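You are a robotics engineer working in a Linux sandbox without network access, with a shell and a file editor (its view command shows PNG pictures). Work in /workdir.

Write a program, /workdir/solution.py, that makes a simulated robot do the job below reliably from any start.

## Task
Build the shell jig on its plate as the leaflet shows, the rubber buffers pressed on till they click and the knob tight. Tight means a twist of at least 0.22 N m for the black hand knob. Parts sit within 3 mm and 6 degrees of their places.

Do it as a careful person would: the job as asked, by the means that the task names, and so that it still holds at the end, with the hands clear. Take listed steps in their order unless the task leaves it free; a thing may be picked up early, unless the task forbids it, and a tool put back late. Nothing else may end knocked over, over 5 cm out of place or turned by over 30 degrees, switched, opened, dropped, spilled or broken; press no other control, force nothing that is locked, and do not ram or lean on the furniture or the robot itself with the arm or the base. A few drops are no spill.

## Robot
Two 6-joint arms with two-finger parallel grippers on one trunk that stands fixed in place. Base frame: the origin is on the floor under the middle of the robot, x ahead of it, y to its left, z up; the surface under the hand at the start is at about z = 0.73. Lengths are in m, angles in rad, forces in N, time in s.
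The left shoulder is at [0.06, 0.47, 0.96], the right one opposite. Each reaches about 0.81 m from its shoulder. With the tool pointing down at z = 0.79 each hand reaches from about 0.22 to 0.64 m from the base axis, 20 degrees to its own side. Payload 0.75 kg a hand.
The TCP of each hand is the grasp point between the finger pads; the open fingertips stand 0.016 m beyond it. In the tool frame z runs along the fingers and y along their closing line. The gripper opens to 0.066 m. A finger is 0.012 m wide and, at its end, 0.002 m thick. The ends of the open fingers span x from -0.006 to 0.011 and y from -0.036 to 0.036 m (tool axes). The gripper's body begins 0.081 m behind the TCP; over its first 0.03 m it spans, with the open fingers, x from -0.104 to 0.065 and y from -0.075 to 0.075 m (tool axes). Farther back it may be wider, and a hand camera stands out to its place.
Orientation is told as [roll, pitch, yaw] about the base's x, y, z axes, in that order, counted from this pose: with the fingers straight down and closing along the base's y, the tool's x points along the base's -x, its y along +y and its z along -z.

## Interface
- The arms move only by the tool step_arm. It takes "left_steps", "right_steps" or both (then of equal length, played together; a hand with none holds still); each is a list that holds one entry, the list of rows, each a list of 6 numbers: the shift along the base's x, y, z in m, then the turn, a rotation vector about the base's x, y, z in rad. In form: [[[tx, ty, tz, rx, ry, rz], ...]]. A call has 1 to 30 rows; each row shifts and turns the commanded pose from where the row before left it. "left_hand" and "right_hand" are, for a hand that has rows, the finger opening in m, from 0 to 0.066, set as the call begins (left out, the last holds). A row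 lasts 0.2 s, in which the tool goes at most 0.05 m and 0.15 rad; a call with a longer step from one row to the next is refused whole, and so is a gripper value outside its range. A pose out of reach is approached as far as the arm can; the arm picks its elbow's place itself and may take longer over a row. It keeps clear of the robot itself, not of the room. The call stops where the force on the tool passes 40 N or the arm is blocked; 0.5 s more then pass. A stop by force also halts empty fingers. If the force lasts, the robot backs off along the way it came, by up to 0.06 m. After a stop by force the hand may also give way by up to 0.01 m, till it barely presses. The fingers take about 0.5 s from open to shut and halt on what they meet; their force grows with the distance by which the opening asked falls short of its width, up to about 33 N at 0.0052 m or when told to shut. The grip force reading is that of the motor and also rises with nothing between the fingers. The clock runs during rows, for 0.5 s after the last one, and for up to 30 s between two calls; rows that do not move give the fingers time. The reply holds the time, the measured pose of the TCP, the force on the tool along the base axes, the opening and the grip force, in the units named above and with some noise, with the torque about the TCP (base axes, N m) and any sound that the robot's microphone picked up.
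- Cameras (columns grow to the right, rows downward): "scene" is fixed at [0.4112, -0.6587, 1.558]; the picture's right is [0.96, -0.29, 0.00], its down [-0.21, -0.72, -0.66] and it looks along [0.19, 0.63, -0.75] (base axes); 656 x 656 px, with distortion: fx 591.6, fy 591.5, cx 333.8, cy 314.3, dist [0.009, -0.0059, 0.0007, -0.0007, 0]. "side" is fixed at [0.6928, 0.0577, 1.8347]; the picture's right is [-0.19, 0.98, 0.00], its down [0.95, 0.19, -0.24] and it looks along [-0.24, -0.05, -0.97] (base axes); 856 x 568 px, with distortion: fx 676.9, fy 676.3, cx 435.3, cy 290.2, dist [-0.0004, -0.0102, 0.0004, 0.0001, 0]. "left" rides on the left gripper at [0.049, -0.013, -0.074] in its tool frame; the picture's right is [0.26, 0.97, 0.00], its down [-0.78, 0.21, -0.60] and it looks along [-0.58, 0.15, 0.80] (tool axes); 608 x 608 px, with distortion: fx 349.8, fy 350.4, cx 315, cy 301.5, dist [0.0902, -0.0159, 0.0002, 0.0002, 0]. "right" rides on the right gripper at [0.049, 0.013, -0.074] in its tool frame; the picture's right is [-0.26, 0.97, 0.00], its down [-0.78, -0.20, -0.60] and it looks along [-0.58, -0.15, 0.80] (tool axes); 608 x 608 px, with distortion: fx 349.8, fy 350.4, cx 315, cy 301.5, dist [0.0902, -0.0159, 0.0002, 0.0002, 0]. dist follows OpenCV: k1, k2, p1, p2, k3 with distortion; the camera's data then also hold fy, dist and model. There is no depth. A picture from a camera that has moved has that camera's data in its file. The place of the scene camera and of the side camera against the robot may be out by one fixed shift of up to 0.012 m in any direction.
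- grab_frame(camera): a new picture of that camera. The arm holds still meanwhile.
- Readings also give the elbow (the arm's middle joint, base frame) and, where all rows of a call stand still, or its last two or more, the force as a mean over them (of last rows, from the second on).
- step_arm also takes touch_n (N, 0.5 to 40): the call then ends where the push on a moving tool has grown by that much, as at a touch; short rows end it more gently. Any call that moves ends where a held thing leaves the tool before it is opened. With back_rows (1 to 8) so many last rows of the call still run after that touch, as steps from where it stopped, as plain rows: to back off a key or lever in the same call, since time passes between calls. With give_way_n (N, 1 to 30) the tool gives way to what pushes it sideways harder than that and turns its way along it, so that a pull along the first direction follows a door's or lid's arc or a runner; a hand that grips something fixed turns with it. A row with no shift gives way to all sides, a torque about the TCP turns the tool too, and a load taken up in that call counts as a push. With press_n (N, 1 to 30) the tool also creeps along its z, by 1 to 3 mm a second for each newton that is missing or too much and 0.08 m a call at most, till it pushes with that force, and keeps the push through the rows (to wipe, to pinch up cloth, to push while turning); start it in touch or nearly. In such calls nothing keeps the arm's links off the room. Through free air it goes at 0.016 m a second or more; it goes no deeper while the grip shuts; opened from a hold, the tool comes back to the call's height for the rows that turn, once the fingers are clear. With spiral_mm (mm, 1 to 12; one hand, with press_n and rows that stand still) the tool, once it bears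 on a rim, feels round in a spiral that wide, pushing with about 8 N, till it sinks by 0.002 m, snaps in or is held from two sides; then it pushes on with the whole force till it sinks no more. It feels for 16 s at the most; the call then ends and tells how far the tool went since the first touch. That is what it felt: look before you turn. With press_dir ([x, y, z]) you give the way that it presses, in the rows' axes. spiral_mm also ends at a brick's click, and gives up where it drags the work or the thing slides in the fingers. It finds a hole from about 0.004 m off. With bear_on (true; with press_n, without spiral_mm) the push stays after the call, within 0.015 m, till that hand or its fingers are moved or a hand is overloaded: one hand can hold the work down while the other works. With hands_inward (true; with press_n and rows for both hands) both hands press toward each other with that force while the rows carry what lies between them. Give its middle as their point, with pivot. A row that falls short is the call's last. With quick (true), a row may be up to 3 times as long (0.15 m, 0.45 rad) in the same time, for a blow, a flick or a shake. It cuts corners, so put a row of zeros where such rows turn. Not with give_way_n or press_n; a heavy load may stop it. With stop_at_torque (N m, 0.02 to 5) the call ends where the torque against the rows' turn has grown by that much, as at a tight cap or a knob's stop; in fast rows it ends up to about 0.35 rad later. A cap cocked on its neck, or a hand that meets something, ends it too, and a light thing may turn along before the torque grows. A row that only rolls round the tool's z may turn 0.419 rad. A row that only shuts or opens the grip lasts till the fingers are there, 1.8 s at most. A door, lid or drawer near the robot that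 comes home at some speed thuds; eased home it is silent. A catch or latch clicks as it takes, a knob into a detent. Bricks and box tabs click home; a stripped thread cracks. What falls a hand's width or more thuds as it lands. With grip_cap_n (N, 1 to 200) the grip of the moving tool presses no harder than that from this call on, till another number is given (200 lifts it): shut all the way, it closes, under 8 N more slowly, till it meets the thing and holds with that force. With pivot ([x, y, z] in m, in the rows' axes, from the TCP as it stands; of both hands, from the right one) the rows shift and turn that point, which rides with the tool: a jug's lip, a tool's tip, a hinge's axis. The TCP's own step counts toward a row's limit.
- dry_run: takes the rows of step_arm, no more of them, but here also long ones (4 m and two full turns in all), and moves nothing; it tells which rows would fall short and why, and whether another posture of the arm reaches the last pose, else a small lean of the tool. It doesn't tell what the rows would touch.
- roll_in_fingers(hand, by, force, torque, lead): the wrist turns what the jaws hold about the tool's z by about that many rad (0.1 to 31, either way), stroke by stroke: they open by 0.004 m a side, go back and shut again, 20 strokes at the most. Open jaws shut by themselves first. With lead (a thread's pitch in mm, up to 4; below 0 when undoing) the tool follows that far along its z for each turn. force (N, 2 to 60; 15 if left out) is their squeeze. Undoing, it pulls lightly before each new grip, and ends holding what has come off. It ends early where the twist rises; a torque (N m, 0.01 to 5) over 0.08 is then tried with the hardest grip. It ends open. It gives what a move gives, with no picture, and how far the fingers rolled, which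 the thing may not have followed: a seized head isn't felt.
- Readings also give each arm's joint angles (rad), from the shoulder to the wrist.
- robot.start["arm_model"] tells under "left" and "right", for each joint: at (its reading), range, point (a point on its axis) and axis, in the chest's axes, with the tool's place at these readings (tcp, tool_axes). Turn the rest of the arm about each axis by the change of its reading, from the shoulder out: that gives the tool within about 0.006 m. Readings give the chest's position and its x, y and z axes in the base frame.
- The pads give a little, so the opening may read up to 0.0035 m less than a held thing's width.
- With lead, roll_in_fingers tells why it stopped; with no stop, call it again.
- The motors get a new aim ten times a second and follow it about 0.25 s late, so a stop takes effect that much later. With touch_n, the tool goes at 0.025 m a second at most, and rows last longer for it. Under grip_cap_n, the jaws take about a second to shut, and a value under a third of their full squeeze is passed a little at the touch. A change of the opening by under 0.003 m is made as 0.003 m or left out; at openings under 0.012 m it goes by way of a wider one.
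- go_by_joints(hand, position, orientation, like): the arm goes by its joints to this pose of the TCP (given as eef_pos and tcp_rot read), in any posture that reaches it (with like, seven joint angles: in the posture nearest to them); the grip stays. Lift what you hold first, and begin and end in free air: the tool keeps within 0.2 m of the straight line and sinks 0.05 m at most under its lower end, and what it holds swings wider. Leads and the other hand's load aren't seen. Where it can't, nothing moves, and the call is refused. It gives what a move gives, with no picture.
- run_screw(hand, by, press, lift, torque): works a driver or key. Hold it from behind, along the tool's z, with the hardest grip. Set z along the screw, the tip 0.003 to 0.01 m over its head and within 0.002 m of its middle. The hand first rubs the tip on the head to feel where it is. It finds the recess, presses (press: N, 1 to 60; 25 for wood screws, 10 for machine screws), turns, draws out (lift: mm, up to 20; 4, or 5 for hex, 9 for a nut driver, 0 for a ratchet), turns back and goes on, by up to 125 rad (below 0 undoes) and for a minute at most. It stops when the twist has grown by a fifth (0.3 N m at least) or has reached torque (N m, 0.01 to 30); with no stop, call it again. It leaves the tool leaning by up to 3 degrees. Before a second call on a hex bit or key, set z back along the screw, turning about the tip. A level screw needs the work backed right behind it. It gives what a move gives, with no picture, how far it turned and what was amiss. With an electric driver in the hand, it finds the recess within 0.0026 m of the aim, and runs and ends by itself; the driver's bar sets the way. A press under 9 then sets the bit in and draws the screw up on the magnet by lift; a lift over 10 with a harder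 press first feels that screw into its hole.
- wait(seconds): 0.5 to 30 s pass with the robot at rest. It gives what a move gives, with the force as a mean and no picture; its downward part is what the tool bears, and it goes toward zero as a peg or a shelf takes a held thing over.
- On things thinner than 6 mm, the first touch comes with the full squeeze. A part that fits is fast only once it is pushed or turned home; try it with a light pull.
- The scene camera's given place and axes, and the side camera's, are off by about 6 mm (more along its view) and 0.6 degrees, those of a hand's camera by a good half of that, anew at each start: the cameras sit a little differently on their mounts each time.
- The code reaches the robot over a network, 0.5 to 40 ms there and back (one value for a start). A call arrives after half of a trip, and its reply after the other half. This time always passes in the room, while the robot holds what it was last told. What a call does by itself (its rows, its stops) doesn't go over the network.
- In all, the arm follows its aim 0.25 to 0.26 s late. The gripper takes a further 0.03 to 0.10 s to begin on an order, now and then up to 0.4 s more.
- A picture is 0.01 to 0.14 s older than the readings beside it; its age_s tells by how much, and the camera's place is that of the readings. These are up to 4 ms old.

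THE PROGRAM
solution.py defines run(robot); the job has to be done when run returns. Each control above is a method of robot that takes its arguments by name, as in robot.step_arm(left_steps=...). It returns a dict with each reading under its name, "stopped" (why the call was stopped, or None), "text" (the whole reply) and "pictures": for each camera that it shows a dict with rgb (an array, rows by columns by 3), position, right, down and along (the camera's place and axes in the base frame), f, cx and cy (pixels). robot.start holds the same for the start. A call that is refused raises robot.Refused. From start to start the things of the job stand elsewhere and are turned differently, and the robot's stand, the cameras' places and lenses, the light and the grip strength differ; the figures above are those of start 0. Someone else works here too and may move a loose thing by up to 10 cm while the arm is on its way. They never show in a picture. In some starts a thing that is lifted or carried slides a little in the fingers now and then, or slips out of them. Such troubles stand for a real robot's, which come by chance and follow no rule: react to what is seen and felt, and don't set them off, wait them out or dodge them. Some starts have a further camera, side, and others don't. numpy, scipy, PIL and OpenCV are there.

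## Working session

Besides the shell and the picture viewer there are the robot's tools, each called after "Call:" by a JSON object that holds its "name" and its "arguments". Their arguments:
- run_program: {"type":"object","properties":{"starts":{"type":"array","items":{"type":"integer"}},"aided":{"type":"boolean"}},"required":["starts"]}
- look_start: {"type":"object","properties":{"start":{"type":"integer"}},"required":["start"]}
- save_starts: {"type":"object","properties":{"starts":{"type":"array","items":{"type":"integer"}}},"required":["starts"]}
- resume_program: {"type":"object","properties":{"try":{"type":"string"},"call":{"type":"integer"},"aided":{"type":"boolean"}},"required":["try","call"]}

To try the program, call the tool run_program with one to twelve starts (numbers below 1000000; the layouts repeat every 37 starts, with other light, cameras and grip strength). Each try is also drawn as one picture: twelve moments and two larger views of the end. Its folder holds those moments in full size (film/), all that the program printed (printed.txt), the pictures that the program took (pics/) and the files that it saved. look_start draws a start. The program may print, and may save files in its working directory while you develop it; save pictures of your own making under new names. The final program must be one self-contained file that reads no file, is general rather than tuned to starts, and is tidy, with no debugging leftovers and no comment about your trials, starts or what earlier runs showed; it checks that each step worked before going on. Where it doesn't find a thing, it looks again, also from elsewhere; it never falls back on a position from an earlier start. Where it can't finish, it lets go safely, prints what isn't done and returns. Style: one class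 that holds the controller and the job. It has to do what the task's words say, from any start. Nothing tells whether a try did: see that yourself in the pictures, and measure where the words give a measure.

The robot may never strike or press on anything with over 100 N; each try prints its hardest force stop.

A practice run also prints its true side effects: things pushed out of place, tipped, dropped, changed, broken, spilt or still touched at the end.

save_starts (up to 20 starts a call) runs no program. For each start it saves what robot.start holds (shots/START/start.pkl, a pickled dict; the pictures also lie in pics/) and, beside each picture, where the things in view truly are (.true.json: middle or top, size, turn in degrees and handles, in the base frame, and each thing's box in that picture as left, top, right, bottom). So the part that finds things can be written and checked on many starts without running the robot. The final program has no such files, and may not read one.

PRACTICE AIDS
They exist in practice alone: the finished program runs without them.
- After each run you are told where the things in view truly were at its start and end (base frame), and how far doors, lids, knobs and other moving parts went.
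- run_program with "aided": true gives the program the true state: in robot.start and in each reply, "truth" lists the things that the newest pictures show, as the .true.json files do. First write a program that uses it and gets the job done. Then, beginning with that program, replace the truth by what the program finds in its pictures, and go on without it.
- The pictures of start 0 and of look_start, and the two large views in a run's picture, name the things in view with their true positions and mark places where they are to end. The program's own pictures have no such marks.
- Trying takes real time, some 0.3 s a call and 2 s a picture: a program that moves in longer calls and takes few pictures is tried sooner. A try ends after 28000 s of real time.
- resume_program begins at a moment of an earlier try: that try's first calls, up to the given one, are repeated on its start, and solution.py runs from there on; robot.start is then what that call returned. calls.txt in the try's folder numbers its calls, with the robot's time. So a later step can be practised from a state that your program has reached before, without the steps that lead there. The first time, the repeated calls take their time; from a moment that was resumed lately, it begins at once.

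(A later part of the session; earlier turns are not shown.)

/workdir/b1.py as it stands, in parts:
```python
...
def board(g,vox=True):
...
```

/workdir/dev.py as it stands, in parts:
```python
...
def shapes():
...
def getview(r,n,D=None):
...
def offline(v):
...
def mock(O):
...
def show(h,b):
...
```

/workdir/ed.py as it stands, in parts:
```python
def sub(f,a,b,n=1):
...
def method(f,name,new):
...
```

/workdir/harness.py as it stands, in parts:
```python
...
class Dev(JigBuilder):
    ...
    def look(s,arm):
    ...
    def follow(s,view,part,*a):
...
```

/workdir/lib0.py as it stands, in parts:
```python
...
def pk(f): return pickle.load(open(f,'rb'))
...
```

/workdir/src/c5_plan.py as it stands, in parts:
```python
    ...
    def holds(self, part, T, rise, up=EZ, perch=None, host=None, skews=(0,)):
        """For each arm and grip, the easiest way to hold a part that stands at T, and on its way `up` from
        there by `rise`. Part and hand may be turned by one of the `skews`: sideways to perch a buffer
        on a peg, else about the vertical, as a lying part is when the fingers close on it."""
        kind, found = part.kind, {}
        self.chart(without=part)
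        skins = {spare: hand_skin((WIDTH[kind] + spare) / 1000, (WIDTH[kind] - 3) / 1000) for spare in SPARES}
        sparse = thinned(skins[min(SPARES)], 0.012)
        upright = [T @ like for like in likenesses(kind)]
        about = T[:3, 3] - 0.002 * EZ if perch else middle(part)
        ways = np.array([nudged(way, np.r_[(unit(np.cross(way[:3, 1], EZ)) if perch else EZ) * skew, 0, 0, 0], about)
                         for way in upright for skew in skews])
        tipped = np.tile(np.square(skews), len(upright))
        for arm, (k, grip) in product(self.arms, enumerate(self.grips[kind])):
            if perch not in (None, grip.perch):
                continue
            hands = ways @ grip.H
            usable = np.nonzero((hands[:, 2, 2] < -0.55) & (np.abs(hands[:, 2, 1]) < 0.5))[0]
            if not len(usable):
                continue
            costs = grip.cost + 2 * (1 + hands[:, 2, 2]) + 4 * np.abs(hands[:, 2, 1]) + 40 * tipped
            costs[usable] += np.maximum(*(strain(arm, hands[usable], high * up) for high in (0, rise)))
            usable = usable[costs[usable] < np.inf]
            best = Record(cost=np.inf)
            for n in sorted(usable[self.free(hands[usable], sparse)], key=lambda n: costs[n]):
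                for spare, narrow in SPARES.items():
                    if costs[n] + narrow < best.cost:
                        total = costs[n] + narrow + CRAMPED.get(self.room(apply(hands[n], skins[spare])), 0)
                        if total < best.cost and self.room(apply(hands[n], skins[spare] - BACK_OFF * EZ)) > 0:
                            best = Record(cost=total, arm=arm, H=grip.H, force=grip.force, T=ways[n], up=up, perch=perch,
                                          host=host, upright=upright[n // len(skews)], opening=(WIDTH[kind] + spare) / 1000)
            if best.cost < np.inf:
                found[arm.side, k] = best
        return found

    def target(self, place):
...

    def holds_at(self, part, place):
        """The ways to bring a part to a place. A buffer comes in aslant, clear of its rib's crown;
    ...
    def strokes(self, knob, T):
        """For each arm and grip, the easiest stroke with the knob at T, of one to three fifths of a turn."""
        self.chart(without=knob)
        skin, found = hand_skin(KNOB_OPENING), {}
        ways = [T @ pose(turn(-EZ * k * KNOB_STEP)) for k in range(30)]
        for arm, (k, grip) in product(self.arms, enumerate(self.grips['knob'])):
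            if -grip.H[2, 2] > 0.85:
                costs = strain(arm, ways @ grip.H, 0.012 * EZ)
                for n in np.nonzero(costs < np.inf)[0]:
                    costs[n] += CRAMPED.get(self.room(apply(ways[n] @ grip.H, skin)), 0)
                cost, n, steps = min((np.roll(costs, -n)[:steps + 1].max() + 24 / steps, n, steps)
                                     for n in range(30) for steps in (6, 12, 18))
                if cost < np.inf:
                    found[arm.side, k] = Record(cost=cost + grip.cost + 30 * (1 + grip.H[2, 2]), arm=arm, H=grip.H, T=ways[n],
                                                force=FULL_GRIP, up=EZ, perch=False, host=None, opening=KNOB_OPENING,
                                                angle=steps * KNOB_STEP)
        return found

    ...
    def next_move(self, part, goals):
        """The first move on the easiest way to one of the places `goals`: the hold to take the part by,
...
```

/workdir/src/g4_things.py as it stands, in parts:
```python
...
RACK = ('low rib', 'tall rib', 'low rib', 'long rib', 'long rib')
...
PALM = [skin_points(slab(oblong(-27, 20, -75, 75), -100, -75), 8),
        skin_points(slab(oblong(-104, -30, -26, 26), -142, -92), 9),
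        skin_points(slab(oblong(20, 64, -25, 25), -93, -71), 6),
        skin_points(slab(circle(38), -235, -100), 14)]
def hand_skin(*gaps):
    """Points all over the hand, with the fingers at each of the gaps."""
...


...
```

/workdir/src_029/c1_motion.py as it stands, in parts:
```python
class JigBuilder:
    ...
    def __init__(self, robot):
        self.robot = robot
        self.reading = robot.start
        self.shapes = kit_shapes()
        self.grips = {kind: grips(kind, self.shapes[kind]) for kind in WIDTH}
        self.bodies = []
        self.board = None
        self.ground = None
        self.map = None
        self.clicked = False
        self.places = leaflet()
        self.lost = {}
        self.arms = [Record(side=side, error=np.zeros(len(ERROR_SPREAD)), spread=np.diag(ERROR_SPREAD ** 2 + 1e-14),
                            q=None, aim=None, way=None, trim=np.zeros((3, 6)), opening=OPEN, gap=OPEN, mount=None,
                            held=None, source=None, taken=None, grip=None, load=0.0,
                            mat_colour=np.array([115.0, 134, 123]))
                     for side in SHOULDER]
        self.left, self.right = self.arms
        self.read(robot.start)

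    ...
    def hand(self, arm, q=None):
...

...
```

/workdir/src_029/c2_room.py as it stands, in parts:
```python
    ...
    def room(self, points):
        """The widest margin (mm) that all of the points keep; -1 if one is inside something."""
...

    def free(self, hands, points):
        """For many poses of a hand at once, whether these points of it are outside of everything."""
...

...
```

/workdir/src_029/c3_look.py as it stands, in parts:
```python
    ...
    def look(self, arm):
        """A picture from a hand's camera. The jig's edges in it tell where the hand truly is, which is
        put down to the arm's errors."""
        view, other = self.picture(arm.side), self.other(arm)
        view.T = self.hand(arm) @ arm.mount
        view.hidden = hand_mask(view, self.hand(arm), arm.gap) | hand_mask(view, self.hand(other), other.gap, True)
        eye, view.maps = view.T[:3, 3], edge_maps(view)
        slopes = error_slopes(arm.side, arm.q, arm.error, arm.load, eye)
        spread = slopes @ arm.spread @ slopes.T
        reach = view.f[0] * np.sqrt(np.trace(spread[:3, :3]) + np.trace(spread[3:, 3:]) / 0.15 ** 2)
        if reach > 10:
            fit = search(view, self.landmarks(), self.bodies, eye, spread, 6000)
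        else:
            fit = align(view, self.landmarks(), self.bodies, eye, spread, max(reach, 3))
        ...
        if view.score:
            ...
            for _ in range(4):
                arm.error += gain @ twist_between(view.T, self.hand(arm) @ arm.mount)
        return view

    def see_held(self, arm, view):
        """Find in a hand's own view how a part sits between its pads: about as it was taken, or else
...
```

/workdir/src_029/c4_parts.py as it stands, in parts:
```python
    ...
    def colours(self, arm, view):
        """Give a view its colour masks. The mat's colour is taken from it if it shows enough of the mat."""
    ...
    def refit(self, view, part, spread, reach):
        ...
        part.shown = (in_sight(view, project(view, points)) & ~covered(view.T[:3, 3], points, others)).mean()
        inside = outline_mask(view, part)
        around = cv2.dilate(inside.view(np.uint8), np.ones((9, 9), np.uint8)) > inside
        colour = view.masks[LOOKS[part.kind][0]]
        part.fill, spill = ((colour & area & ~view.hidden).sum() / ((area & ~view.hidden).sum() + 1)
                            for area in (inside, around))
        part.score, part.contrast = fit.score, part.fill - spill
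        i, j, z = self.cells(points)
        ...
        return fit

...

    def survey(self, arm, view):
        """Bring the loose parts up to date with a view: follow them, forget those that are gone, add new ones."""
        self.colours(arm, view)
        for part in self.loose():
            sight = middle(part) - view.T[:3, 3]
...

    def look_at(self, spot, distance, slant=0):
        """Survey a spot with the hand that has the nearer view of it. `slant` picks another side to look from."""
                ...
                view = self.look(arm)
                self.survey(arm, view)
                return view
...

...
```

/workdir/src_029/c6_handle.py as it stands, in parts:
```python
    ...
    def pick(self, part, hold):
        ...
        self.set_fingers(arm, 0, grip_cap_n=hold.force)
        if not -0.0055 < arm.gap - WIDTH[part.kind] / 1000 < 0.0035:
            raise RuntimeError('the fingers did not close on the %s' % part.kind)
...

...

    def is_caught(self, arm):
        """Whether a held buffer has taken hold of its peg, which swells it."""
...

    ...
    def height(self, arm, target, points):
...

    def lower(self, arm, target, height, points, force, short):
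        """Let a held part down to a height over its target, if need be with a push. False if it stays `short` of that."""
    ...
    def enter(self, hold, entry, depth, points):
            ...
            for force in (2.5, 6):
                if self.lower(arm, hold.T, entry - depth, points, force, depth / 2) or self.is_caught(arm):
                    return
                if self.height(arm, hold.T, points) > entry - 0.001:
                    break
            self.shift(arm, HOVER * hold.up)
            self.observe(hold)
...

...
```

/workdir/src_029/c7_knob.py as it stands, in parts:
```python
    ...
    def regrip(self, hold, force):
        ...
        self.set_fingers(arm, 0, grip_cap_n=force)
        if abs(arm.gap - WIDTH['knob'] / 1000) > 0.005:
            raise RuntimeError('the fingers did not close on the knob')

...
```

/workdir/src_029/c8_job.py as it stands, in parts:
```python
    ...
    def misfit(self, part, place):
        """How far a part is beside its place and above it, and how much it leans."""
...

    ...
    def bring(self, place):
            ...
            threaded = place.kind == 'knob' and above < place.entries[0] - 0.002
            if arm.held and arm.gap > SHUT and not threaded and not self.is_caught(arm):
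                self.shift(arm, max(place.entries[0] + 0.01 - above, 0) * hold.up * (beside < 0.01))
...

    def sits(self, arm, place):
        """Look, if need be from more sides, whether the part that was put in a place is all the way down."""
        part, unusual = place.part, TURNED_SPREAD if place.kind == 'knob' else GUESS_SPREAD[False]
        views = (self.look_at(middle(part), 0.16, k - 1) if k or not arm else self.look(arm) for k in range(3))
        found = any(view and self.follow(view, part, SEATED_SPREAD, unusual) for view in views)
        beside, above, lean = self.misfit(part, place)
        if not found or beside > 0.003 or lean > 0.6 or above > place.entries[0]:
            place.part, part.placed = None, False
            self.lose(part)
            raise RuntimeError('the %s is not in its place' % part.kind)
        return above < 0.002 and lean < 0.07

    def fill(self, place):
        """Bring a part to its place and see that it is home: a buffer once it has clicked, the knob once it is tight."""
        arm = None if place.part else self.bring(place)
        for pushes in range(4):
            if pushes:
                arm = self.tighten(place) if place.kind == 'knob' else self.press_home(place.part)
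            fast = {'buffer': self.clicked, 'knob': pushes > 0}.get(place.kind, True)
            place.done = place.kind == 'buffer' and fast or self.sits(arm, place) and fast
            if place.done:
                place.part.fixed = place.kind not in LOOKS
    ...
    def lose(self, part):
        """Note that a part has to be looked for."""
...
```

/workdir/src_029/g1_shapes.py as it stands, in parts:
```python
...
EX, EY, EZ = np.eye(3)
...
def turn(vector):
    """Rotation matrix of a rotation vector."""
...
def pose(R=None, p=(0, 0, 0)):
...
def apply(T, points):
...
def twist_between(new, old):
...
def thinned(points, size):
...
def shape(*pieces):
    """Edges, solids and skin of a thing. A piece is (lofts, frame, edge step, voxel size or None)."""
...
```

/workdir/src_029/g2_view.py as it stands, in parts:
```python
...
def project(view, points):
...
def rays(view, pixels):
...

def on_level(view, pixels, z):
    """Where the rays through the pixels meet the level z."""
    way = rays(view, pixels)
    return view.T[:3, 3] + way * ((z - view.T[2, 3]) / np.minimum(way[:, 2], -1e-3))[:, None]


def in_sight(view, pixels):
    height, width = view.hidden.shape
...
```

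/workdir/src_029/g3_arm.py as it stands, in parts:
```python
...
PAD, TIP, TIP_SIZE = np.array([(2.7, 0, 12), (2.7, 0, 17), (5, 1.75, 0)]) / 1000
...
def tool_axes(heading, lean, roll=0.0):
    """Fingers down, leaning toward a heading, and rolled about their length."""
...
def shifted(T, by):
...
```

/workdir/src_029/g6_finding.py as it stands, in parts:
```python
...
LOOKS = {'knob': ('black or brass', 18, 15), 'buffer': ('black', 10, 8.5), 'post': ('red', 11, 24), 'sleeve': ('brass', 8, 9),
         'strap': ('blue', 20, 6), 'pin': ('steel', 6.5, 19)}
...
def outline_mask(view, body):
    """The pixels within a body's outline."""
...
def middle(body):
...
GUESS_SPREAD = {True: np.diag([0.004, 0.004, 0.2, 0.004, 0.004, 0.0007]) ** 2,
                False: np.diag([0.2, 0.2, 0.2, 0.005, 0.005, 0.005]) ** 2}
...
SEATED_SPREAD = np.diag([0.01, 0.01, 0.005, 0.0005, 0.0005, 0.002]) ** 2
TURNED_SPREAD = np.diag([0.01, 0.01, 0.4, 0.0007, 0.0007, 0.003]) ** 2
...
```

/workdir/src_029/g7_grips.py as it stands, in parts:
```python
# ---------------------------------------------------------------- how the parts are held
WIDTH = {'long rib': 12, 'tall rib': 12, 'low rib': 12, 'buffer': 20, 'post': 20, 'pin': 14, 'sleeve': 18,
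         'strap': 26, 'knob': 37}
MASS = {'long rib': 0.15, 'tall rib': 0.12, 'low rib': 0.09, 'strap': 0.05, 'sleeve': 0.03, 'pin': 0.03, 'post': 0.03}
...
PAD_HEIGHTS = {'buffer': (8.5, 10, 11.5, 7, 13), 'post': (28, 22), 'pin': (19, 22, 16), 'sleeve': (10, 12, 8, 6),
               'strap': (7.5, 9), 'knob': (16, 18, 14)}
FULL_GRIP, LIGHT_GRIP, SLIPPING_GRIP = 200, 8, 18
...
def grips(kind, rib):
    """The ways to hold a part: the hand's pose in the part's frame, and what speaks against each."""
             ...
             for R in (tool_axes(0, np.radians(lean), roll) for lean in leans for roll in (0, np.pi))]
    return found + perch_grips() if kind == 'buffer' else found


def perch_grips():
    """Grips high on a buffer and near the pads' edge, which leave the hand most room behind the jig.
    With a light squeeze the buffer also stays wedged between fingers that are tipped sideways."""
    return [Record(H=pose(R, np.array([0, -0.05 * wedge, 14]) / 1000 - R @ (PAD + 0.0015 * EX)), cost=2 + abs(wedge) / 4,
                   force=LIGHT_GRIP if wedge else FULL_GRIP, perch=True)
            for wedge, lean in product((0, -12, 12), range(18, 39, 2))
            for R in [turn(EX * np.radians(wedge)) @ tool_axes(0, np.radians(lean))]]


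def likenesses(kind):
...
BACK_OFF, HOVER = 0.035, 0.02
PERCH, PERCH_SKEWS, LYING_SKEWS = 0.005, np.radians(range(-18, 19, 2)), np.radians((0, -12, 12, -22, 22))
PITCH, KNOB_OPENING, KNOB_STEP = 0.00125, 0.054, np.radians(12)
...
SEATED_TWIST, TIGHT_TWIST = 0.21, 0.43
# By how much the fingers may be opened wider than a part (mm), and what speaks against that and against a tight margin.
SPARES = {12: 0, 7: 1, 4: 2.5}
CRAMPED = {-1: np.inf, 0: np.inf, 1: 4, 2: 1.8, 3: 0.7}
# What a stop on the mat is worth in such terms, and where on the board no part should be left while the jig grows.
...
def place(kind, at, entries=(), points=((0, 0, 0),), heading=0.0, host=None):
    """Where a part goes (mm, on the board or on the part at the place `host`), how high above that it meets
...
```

```bash
cd /workdir && cat > p6.py <<'E'
from ed import *
sub('g7',"CRAMPED = {-1: np.inf, 0: np.inf, 1: 4, 2: 1.8, 3: 0.7}","CRAMPED = {-1: np.inf, 0: np.inf, 1: 6, 2: 2, 3: 0.7}")
method('g7','grips','''
def grip(R, pad, cost, width, force=FULL_GRIP, perch=False):
    """A way to hold a part: the hand's pose in the part's frame, from its axes and the place of its pads (mm),
    what speaks against it, and how wide the part is there."""
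    return Record(H=pose(R, np.array(pad) / 1000 - R @ PAD), cost=cost, width=width / 1000, force=force, perch=perch)


def leaning(leans):
    return [tool_axes(0, np.radians(lean), roll) for lean in leans for roll in (0, np.pi)]


def small_grips(kind):
    leans = {'strap': range(-48, 49, 6), 'knob': range(-174, 181, 6)}.get(kind, [15, 21, 27, *range(0, 181, 6)])
    return [grip(R, (x, 1.1 * (kind == 'knob'), z), 0.3 * k + abs(x) / 10, WIDTH[kind])
            for k, z in enumerate(PAD_HEIGHTS[kind]) for x in ((0, -12, 12) if kind == 'strap' else (0,))
            for R in leaning(leans)] + (perch_grips() if kind == 'buffer' else [])


def face_grips(rib, leans, step):
    """Grips on a rib's faces, the deeper within its outline the better."""
    solid = rib.solids[0][1]
    face = np.uint8(solid.grid[len(solid.grid) // 2])
    whole = np.maximum.accumulate(cv2.morphologyEx(face, cv2.MORPH_CLOSE, np.ones((1, 35)))[::-1])[::-1]
    on_face, deep, clear = (ndimage.distance_transform_edt(mask) * solid.size * 1000 for mask in (face, whole, 1 - whole))

    def at(image, points):
        return ndimage.map_coordinates(image, ((points[..., ::2] - solid.low[:2]) / solid.size).T[::-1], order=0, mode='nearest')

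    pads = np.array([(x, 0, z) for x in range(-72, 73, step) for z in range(36, 120, 8)])
    palm = np.vstack([points[np.abs(points[:, 1]) < 0.012] for points in PALM])
    found = [grip(R, pad, abs(pad[0]) / 20 + 3 * (17 / depth) ** 2 - 0.5, RIB_THICK)
             for pad, edge, depth in zip(pads, at(on_face, pads / 1000), at(deep, pads / 1000)) if edge > 6.5 and 14 < depth < 46
             for R in leaning(leans)]
    return [found_grip for found_grip in found if at(clear, apply(found_grip.H, palm)).min() > 0]
''')
method('g7','perch_grips','''
def perch_grips():
    """Grips high on a buffer and near the pads' edge, which leave the hand most room behind the jig.
    With a light squeeze the buffer also stays wedged between fingers that are tipped sideways."""
    return [grip(R, (0, -0.05 * wedge, 14) - 1.5 * R[:, 0], 2 + abs(wedge) / 4, WIDTH['buffer'],
                 LIGHT_GRIP if wedge else FULL_GRIP, True)
            for wedge, lean in product((0, -12, 12), range(18, 39, 2))
            for R in [turn(EX * np.radians(wedge)) @ tool_axes(0, np.radians(lean))]]
''')
sub('g7',"""WIDTH = {'long rib': 12, 'tall rib': 12, 'low rib': 12, 'buffer': 20, 'post': 20, 'pin': 14, 'sleeve': 18,
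         'strap': 26, 'knob': 37}""","""WIDTH, RIB_THICK = {'buffer': 20, 'post': 20, 'pin': 14, 'sleeve': 18, 'strap': 26, 'knob': 37}, 12""")
sub('c1',"self.grips = {kind: grips(kind, self.shapes[kind]) for kind in WIDTH}",
 "self.grips = {kind: small_grips(kind) for kind in LOOKS}\n        self.grips.update({kind: face_grips(self.shapes[kind], range(-50, 51, 5), 6) for kind in set(RACK)})")
sub('c5','''        skins = {spare: hand_skin((WIDTH[kind] + spare) / 1000, (WIDTH[kind] - 3) / 1000) for spare in SPARES}
        sparse = thinned(skins[min(SPARES)], 0.012)
''','''        skins = {(width, spare): hand_skin(width + spare, width - 0.003)
                 for width in {grip.width for grip in self.grips[kind]} for spare in SPARES}
        sparse = {width: thinned(skins[width, min(SPARES)], 0.012) for width, _ in skins}
''')
sub('c5',"self.free(hands[usable], sparse)]","self.free(hands[usable], sparse[grip.width])]")
sub('c5','''                        total = costs[n] + narrow + CRAMPED.get(self.room(apply(hands[n], skins[spare])), 0)
                        if total < best.cost and self.room(apply(hands[n], skins[spare] - BACK_OFF * EZ)) > 0:
                            best = Record(cost=total, arm=arm, H=grip.H, force=grip.force, T=ways[n], up=up, perch=perch,
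                                          host=host, upright=upright[n // len(skews)], opening=(WIDTH[kind] + spare) / 1000)
''','''                        skin = skins[grip.width, spare]
                        total = costs[n] + narrow + CRAMPED.get(self.room(apply(hands[n], skin)), 0)
                        if total < best.cost and self.room(apply(hands[n], skin - BACK_OFF * EZ)) > 0:
                            best = Record(**{**vars(grip), 'cost': total, 'perch': perch}, arm=arm, T=ways[n], up=up,
                                          host=host, upright=upright[n // len(skews)], opening=grip.width + spare)
''')
sub('c5','''                    found[arm.side, k] = Record(cost=cost + grip.cost + 30 * (1 + grip.H[2, 2]), arm=arm, H=grip.H, T=ways[n],
                                                force=FULL_GRIP, up=EZ, perch=False, host=None, opening=KNOB_OPENING,
                                                angle=steps * KNOB_STEP)
''','''                    found[arm.side, k] = Record(**{**vars(grip), 'cost': cost + grip.cost + 30 * (1 + grip.H[2, 2])}, arm=arm,
                                                T=ways[n], up=EZ, host=None, opening=KNOB_OPENING, angle=steps * KNOB_STEP)
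''')
sub('g7',"# By how much the fingers may be opened wider than a part (mm), and what speaks against that and against a tight margin.\nSPARES = {12: 0, 7: 1, 4: 2.5}",
 "# By how much the fingers may be opened wider than a part, and what speaks against that and against a tight margin (mm).\nSPARES = {0.012: 0, 0.007: 1, 0.004: 2.5}")
sub('c6',"arm.gap - WIDTH[part.kind] / 1000 < 0.0035","arm.gap - hold.width < 0.0035")
sub('c7',"abs(arm.gap - WIDTH['knob'] / 1000) > 0.005","abs(arm.gap - hold.width) > 0.005")
# entering
method('c6','is_caught','''
    def is_caught(self, hold):
        """Whether a held buffer has taken hold of its peg, which swells it."""
        arm = hold.arm
        return bool(hold.host) and (self.clicked or arm.gap > arm.source.gap + 0.0012 and self.is_centred(hold))

    def is_centred(self, hold):
        """Whether a held buffer is in line with its peg. Beside it, it can tip and seem to go down."""
        return not hold.host or np.linalg.norm((hold.arm.held.T - hold.T)[:2, 3]) < 0.0028
''')
sub('c6','''                if self.lower(arm, hold.T, entry - depth, points, force, depth / 2) or self.is_caught(arm):
                    return
                if self.height(arm, hold.T, points) > entry - 0.001:
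                    break
''','''                down = self.lower(arm, hold.T, entry - depth, points, force, depth / 2)
                if down and self.is_centred(hold) or self.is_caught(hold):
                    return
                if down or hold.perch or self.height(arm, hold.T, points) > entry - 0.001:
                    break
''')
sub('c8',"not self.is_caught(arm)","not self.is_caught(hold)")
E
python3 p6.py && cat > t.py <<'E'
from dev import *
for O in eval(sys.argv[1]):
    t=time.time(); b=mock(O); print(O,{k:len(g) for k,g in b.grips.items()},'%.1fs'%(time.time()-t))
    for k in range(5):
        pl=b.places[k]; part=next(x for x in b.bodies if x.kind==pl.kind and not x.placed)
        t=time.time(); take,_,put=b.next_move(part,[(pl,b.holds_at(part,pl))])
        print('  ',k,'%.0fs'%(time.time()-t),'take',show(take,b)[:100],'\n          put ',show(put,b))
        part.T=b.target(pl); part.placed=True; pl.part=part
E
(python3 t.py "[(0.52,0.03),(0.47,0.13)]" > l1.txt &  python3 t.py "[(0.42,0.03),(0.52,0.13)]" > l2.txt; wait); cut -c1-170 l1.txt l2.txt
```

```text
(0.52, 0.03) {'knob': 360, 'buffer': 373, 'post': 136, 'sleeve': 272, 'strap': 204, 'pin': 204, 'tall rib': 4319, 'long rib': 2523, 'low rib': 2676} 1.7s
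   0 6s take left cost 5.4 pad [-18.   0.  92.] lean 30 skew 0 cam under heading -0 open 24 q [-0.28  0.23  2.11  
          put  left cost 4.7 pad [-18.   0.  92.] lean 30 skew 0 cam under heading -90 open 24 q [-0.58  0.98  0.73 -0.47  1.16  1.12]
   1 7s take left cost 2.7 pad [-18.   0.  84.] lean 20 skew 0 cam under heading -0 open 24 q [-0.14  0.28  2.01  
          put  left cost 3.1 pad [-18.   0.  84.] lean 20 skew 0 cam under heading -90 open 24 q [-0.68  0.87  0.92 -0.3   1.14  0.99]
   2 10s take left cost 6.2 pad [-42.   0.  52.] lean 40 skew 0 cam over heading -180 open 24 q [-0.59  0.4   2.21 
          put  left cost 4.6 pad [-42.   0.  52.] lean 40 skew 0 cam over heading -180 open 24 q [-1.    0.83  1.26  0.83  0.82  1.62]
   3 5s take left cost 6.3 pad [-42.   0.  44.] lean 40 skew 0 cam over heading -180 open 24 q [-0.69  0.47  2.1  
          put  left cost 6.8 pad [-42.   0.  44.] lean 40 skew 0 cam over heading -180 open 24 q [-1.06  1.05  0.84  0.73  1.    1.75]
   4 4s take left cost 5.2 pad [-42.   0.  36.] lean 20 skew 0 cam under heading -0 open 24 q [-0.39  0.42  2.04  
          put  left cost 4.0 pad [-42.   0.  36.] lean 20 skew 0 cam under heading -0 open 24 q [-0.83  0.76  1.31  0.34  0.86 -1.02]
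(0.47, 0.13) {'knob': 360, 'buffer': 373, 'post': 136, 'sleeve': 272, 'strap': 204, 'pin': 204, 'tall rib': 4319, 'long rib': 2523, 'low rib': 2676} 1.4s
   0 6s take left cost 3.1 pad [-18.   0.  92.] lean 5 skew 0 cam under heading -0 open 24 q [ 0.01  0.24  1.99 - 
          put  left cost 2.7 pad [-18.   0.  92.] lean 5 skew 0 cam under heading -90 open 24 q [-0.61  0.73  1.13 -0.08  1.23  0.98]
   1 6s take left cost 2.1 pad [-18.   0.  84.] lean 0 skew 0 cam under heading -0 open 24 q [0.12 0.31 1.91 0.   
          put  left cost 2.2 pad [-18.   0.  84.] lean 0 skew 0 cam under heading -90 open 24 q [-0.7   0.64  1.32  0.    1.18  0.87]
   2 8s take left cost 2.0 pad [  0.   0. 108.] lean 5 skew -0 cam under heading 0 open 24 q [-0.21  0.3   1.87   
          put  left cost 3.7 pad [  0.   0. 108.] lean 5 skew -0 cam under heading 0 open 24 q [-0.71  0.67  1.18  0.06  1.22 -0.73]
   3 5s take left cost 3.7 pad [-42.   0.  36.] lean 20 skew 0 cam over heading 0 open 24 q [-0.24  0.85  1.19 -0 
          put  left cost 4.2 pad [-42.   0.  36.] lean 20 skew 0 cam over heading -180 open 24 q [-0.94  0.72  1.41  0.38  0.85  1.97]
   4 5s take left cost 3.7 pad [-42.   0.  36.] lean 25 skew 0 cam over heading 0 open 24 q [-0.07  0.88  1.17 -0 
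          put  left cost 4.6 pad [-42.   0.  36.] lean 25 skew 0 cam over heading -180 open 24 q [-0.79  0.46  1.93  0.64  0.53  1.83]
(0.42, 0.03) {'knob': 360, 'buffer': 373, 'post': 136, 'sleeve': 272, 'strap': 204, 'pin': 204, 'tall rib': 4319, 'low rib': 2676, 'long rib': 2523} 1.6s
   0 9s take left cost 2.9 pad [-18.   0.  92.] lean 20 skew 0 cam over heading 0 open 24 q [-0.21  0.5   1.61 -0 
          put  left cost 3.1 pad [-18.   0.  92.] lean 20 skew 0 cam over heading 90 open 24 q [-0.73  0.69  1.24 -0.31  0.99 -2.16]
   1 7s take left cost 2.6 pad [-18.   0.  84.] lean 5 skew 0 cam under heading -0 open 24 q [-0.16  0.13  2.18   
          put  left cost 2.4 pad [-18.   0.  84.] lean 5 skew 0 cam under heading -90 open 24 q [-0.88  0.72  1.17 -0.06  1.18  0.71]
   2 11s take left cost 3.5 pad [42.  0. 52.] lean 25 skew 0 cam over heading -0 open 24 q [-0.36  0.79  1.29 -0.1 
          put  left cost 4.1 pad [42.  0. 52.] lean 25 skew 0 cam over heading 180 open 24 q [-1.1   0.69  1.42  0.51  0.89  1.75]
   3 6s take left cost 3.9 pad [-42.   0.  36.] lean 25 skew 0 cam over heading 0 open 24 q [-0.43  0.87  1.18 -0 
          put  left cost 4.9 pad [-42.   0.  36.] lean 25 skew 0 cam over heading -180 open 24 q [-1.15  0.91  1.05  0.46  1.04  1.78]
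   4 5s take left cost 3.6 pad [-42.   0.  36.] lean 25 skew 0 cam over heading 0 open 24 q [-0.28  0.77  1.38 -0 
          put  left cost 4.1 pad [-42.   0.  36.] lean 25 skew 0 cam over heading -180 open 24 q [-1.03  0.58  1.71  0.59  0.71  1.69]
(0.52, 0.13) {'knob': 360, 'buffer': 373, 'post': 136, 'sleeve': 272, 'strap': 204, 'pin': 204, 'tall rib': 4319, 'low rib': 2676, 'long rib': 2523} 1.4s
   0 6s take left cost 3.1 pad [-18.   0.  92.] lean 15 skew 0 cam under heading -0 open 24 q [ 0.01  0.28  1.94  
          put  left cost 3.2 pad [-18.   0.  92.] lean 15 skew 0 cam under heading -90 open 24 q [-0.51  0.83  0.96 -0.24  1.23  1.13]
   1 6s take left cost 2.0 pad [-18.   0.  84.] lean 5 skew 0 cam under heading -0 open 24 q [ 0.11  0.39  1.77 - 
          put  left cost 2.5 pad [-18.   0.  84.] lean 5 skew 0 cam under heading -90 open 24 q [-0.61  0.74  1.13 -0.08  1.22  0.98]
   2 7s take left cost 2.3 pad [ -6.   0. 108.] lean 15 skew -0 cam under heading 0 open 24 q [-0.2   0.36  1.79  
          put  left cost 5.0 pad [ -6.   0. 108.] lean 15 skew -0 cam under heading 0 open 24 q [-0.69  0.73  1.09  0.18  1.13 -0.75]
   3 4s take left cost 5.3 pad [-42.   0.  36.] lean 20 skew 0 cam under heading -0 open 24 q [-0.35  0.41  2.06  
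          put  left cost 4.2 pad [-42.   0.  36.] lean 20 skew 0 cam under heading -0 open 24 q [-0.86  0.82  1.19  0.33  0.92 -1.03]
   4 4s take left cost 5.8 pad [-42.   0.  36.] lean 20 skew 0 cam under heading -0 open 24 q [-0.11  0.36  2.14  
          put  left cost 3.8 pad [-42.   0.  36.] lean 20 skew 0 cam under heading -0 open 24 q [-0.67  0.57  1.68  0.36  0.65 -0.94]
```

```bash
cd /workdir && grep -A9 "put .*\(38.6\|53.9\)\]" runs/02[89]_*/log.txt | grep "put\|held\|look" | cut -c1-190
```

```text
runs/029_start157/log.txt:     put  left cost 5.3 pad [-54.0 0.0 53.9] rel 20 lean 20 skew 0 cam under open 24 q [-0.91  0.86  1.05  0.28  1.01 -1.14] at [0.0 -0.0 14.7] tilt 0
runs/029_start157/log.txt-[96 566s] look left im 26 score 0.60 corr [1.4 -0.9 -0.6 -0.2 0.1 -0.5]
runs/029_start157/log.txt-[104 593s] look left im 27 score 0.66 corr [-0.0 -2.4 -0.4 -1.1 -0.2 -0.2]
runs/029_start157/log.txt-[104 598s]   held 0.61 grip [-4.0 2.4 1.1 -0.5 0.1 -0.5] tall rib [-1.6 -1.8 235.4] tilt 1 TRUE [-2.0 -1.0 235.0] tilt 0
runs/029_start157/log.txt:     put  left cost 4.4 pad [48.0 0.0 38.6] rel 15 lean 15 skew -0 cam under open 24 q [-0.8   0.76  1.28  0.19  0.91 -1.01] at [0.0 62.0 14.7] tilt 0
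runs/029_start157/log.txt-[155 899s] look left im 34 score 0.61 corr [0.8 -0.7 -0.3 0.4 0.1 -0.1]
runs/029_start157/log.txt-[163 920s] look left im 35 score 0.61 corr [-0.6 -1.5 -0.5 -0.3 0.1 -0.6]
runs/029_start157/log.txt-[163 922s]   held 0.65 grip [13.2 3.2 0.4 -0.0 0.1 0.1] low rib [-2.5 61.9 207.9] tilt 0 TRUE [-3.0 62.0 208.0] tilt 0
runs/029_start159/log.txt:     put  left cost 4.4 pad [48.0 0.0 38.6] rel 15 lean 15 skew -0 cam under open 24 q [-0.81  0.78  1.24  0.24  0.95 -0.91] at [0.0 62.0 14.7] tilt 0
runs/029_start159/log.txt-[173 997s] look left im 44 score 0.66 corr [0.7 0.1 -0.6 -0.2 -0.4 -0.1]
runs/029_start159/log.txt-[179 1017s] look left im 45 score 0.65 corr [2.4 0.4 0.3 -0.3 -0.7 0.1]
runs/029_start159/log.txt-[179 1025s]   held 0.67 grip [9.3 2.4 -0.4 -0.6 0.0 -0.1] low rib [-0.2 60.8 209.0] tilt 1 TRUE [0.0 62.0 209.0] tilt 1
```

```bash
cd /workdir && cat > p7.py <<'E'
from ed import *
method('g7','face_grips','''
def face_grips(rib, leans, step):
    """Grips on a rib's faces: best deep within its outline and near its middle, with the palm well clear of it."""
    solid = rib.solids[0][1]
    face = np.pad(np.uint8(solid.grid[len(solid.grid) // 2]), 60)
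    whole = np.maximum.accumulate(cv2.morphologyEx(face, cv2.MORPH_CLOSE, np.ones((1, 35)))[::-1])[::-1]
    on_face, deep, clear = (ndimage.distance_transform_edt(mask) * solid.size * 1000 for mask in (face, whole, 1 - whole))

    def at(image, points):
        return ndimage.map_coordinates(image, 60 + ((points[:, ::2] - solid.low[:2]) / solid.size).T[::-1], order=0, mode='nearest')

    pads = np.array([(x, 0, z) for x in range(-72, 73, step) for z in range(36, 120, 8)])
    palm = np.vstack([points[np.abs(points[:, 1]) < 0.012] for points in PALM])
    found = [grip(R, pad, abs(pad[0]) / 20 + 3 * (17 / depth) ** 2 - 1.5, RIB_THICK)
             for pad, edge, depth in zip(pads, at(on_face, pads / 1000), at(deep, pads / 1000)) if edge > 6.5 and 14 < depth < 46
             for R in leaning(leans)]
    for way in found:
        way.cost += 25 / max(at(clear, apply(way.H, palm)).min(), 1)
    return [way for way in found if way.cost < 8]
''')
# a buffer askew on its peg
method('c8','sits','''
    def sits(self, arm, place):
        """Look, if need be from more sides, whether the part that was put in a place is all the way down.
        A buffer that hangs askew on its peg counts as there, since a push sets it straight."""
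        part, unusual = place.part, TURNED_SPREAD if place.kind == 'knob' else GUESS_SPREAD[False]
        believed, askew = part.T, False
        for k in range(3):
            view = self.look_at(middle(part), 0.16, k - 1) if k or not arm else self.look(arm)
            askew |= bool(view and place.host) and colour_shares(view, part)[0] > 0.6
            if view and self.follow(view, part, SEATED_SPREAD, unusual):
                beside, above, lean = self.misfit(part, place)
                if beside < 0.003 and lean < 0.6 and above < place.entries[0]:
                    return above < 0.002 and lean < 0.07
                part.T = believed
        if not askew:
            place.part, part.placed = None, False
            self.lose(part)
            raise RuntimeError('the %s is not in its place' % part.kind)
        part.T = shifted(self.target(place), PERCH * EZ)
        return False
''')
method('g6','outline_mask','''
def colour_shares(view, part):
    """How much of the area within a part's outline has its colour, and how much of a band around it."""
    hull = cv2.convexHull(np.round(project(view, apply(part.T, part.shape.outline))).astype(np.int32))
    inside = cv2.fillConvexPoly(np.zeros(view.hidden.shape, np.uint8), hull, 1)
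    areas = (inside > 0) & ~view.hidden, (cv2.dilate(inside, np.ones((9, 9), np.uint8)) > inside) & ~view.hidden
    return [(view.masks[LOOKS[part.kind][0]] & area).sum() / (area.sum() + 1) for area in areas]
''')
sub('c4','''        inside = outline_mask(view, part)
        around = cv2.dilate(inside.view(np.uint8), np.ones((9, 9), np.uint8)) > inside
        colour = view.masks[LOOKS[part.kind][0]]
        part.fill, spill = ((colour & area & ~view.hidden).sum() / ((area & ~view.hidden).sum() + 1)
                            for area in (inside, around))
''','''        part.fill, spill = colour_shares(view, part)
''')
sub('c4','''    def survey(self, arm, view):
        """Bring the loose parts up to date with a view: follow them, forget those that are gone, add new ones."""
        self.colours(arm, view)
''','''    def survey(self, view):
        """Bring the loose parts up to date with a view: follow them, forget those that are gone, add new ones."""
''')
sub('c4',"self.survey(arm, view)","self.survey(view)")
sub('c3','''                arm.error += gain @ twist_between(view.T, self.hand(arm) @ arm.mount)
        return view
''','''                arm.error += gain @ twist_between(view.T, self.hand(arm) @ arm.mount)
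        self.colours(arm, view)
        return view
''')
sub('g2','''def on_level(view, pixels, z):
    """Where the rays through the pixels meet the level z."""
    way = rays(view, pixels)
    return view.T[:3, 3] + way * ((z - view.T[2, 3]) / np.minimum(way[:, 2], -1e-3))[:, None]


''','')
E
python3 p7.py; grep -n "outline_mask\|on_level\|survey(" src/*.py harness.py dev.py | cut -c1-120; (python3 t.py "[(0.52,0.03)]" > l1.txt &  python3 t.py "[(0.42,0.03)]" > l2.txt; wait); cut -c1-170 l1.txt l2.txt
cat > t2.py <<'E'
from dev import *
# black share at the seat in the "sits" views of failed and bare pegs
for r,ns,k in (('029_start162',(43,105,106,107),None),('029_start150',(45,46,47),None),('029_start159',(74,75,76),None)):
    D=pk('runs/'+r+'/dev.pkl')
    for n in ns:
        v=getview('runs/'+r,n,D); b=offline(v); b.colours(b.arms[0],v)
        ps=[x for x in v.bodies if x.kind=='buffer' and x.placed]
        for p in ps[-1:]:
            for q in ((56,-62,88.8),(-56,0,111.6)):
                p2=Record(**vars(p)); p2.T=b.board.T@pose(p=np.array(q)/1000); print(r,n,v.call,q,np.round(colour_shares(v,p2),2))
E
python3 t2.py
```

```text
src/c4_parts.py:100:    def survey(self, view):
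src/c4_parts.py:130:                self.survey(view)
(0.52, 0.03) {'knob': 360, 'buffer': 373, 'post': 136, 'sleeve': 272, 'strap': 204, 'pin': 204, 'long rib': 2464, 'low rib': 2649, 'tall rib': 4310} 2.1s
   0 6s take left cost 5.1 pad [-18.   0.  92.] lean 30 skew 0 cam under heading -0 open 24 q [-0.28  0.23  2.11  
          put  left cost 4.3 pad [-18.   0.  92.] lean 30 skew 0 cam under heading -90 open 24 q [-0.58  0.98  0.73 -0.47  1.16  1.12]
   1 6s take left cost 2.3 pad [-18.   0.  84.] lean 20 skew 0 cam under heading -0 open 24 q [-0.14  0.28  2.01  
          put  left cost 2.7 pad [-18.   0.  84.] lean 20 skew 0 cam under heading -90 open 24 q [-0.68  0.87  0.92 -0.3   1.14  0.99]
   2 9s take left cost 5.4 pad [42.  0. 52.] lean 50 skew 0 cam over heading 180 open 24 q [-0.64  0.45  2.28  2. 
          put  left cost 4.4 pad [42.  0. 52.] lean 50 skew 0 cam over heading 180 open 24 q [-1.05  0.84  1.35  1.14  0.82  1.32]
   3 5s take left cost 5.0 pad [42.  0. 36.] lean 50 skew 0 cam over heading 180 open 24 q [-0.74  0.55  2.17  2. 
          put  left cost 6.1 pad [42.  0. 36.] lean 50 skew 0 cam over heading 180 open 24 q [-1.1   1.06  0.95  1.    0.94  1.49]
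   4 5s take left cost 5.3 pad [42.  0. 36.] lean 20 skew -0 cam under heading 0 open 24 q [-0.39  0.42  2.04  0. 
          put  left cost 4.1 pad [42.  0. 36.] lean 20 skew -0 cam under heading 0 open 24 q [-0.83  0.76  1.31  0.34  0.86 -1.02]
(0.42, 0.03) {'knob': 360, 'buffer': 373, 'post': 136, 'sleeve': 272, 'strap': 204, 'pin': 204, 'tall rib': 4310, 'low rib': 2649, 'long rib': 2464} 2.0s
   0 8s take left cost 2.6 pad [-18.   0.  92.] lean 20 skew 0 cam over heading 0 open 24 q [-0.21  0.5   1.61 -0 
          put  left cost 2.8 pad [-18.   0.  92.] lean 20 skew 0 cam over heading 90 open 24 q [-0.73  0.69  1.24 -0.31  0.99 -2.16]
   1 7s take left cost 2.2 pad [-18.   0.  84.] lean 5 skew 0 cam under heading -0 open 24 q [-0.16  0.13  2.18   
          put  left cost 2.0 pad [-18.   0.  84.] lean 5 skew 0 cam under heading -90 open 24 q [-0.88  0.72  1.17 -0.06  1.18  0.71]
   2 11s take left cost 3.7 pad [42.  0. 52.] lean 30 skew 0 cam over heading -0 open 24 q [-0.35  0.85  1.19 -0.1 
          put  left cost 4.1 pad [42.  0. 52.] lean 30 skew 0 cam over heading 180 open 24 q [-1.13  0.69  1.46  0.64  0.86  1.62]
   3 5s take left cost 4.2 pad [42.  0. 36.] lean 30 skew 0 cam over heading -0 open 24 q [-0.42  0.94  1.08 -0.2 
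          put  left cost 4.7 pad [42.  0. 36.] lean 30 skew 0 cam over heading 180 open 24 q [-1.17  0.9   1.11  0.58  1.    1.68]
   4 5s take left cost 3.7 pad [42.  0. 36.] lean 30 skew 0 cam over heading -0 open 24 q [-0.27  0.84  1.28 -0.1 
          put  left cost 4.1 pad [42.  0. 36.] lean 30 skew 0 cam over heading 180 open 24 q [-1.06  0.57  1.75  0.75  0.69  1.52]
029_start162 105 558 (56, -62, 88.8) [0. 0.]
029_start162 105 558 (-56, 0, 111.6) [0. 0.]
029_start162 106 562 (56, -62, 88.8) [0. 0.]
029_start162 106 562 (-56, 0, 111.6) [0. 0.]
029_start162 107 564 (56, -62, 88.8) [0. 0.]
029_start162 107 564 (-56, 0, 111.6) [0. 0.]
029_start150 46 211 (56, -62, 88.8) [0.26 0.26]
029_start150 46 211 (-56, 0, 111.6) [0. 0.]
029_start159 74 391 (56, -62, 88.8) [0. 0.]
029_start159 74 391 (-56, 0, 111.6) [0.03 0.  ]
029_start159 75 396 (56, -62, 88.8) [0. 0.]
029_start159 75 396 (-56, 0, 111.6) [0. 0.]
029_start159 76 398 (56, -62, 88.8) [0. 0.]
029_start159 76 398 (-56, 0, 111.6) [0. 0.]
```

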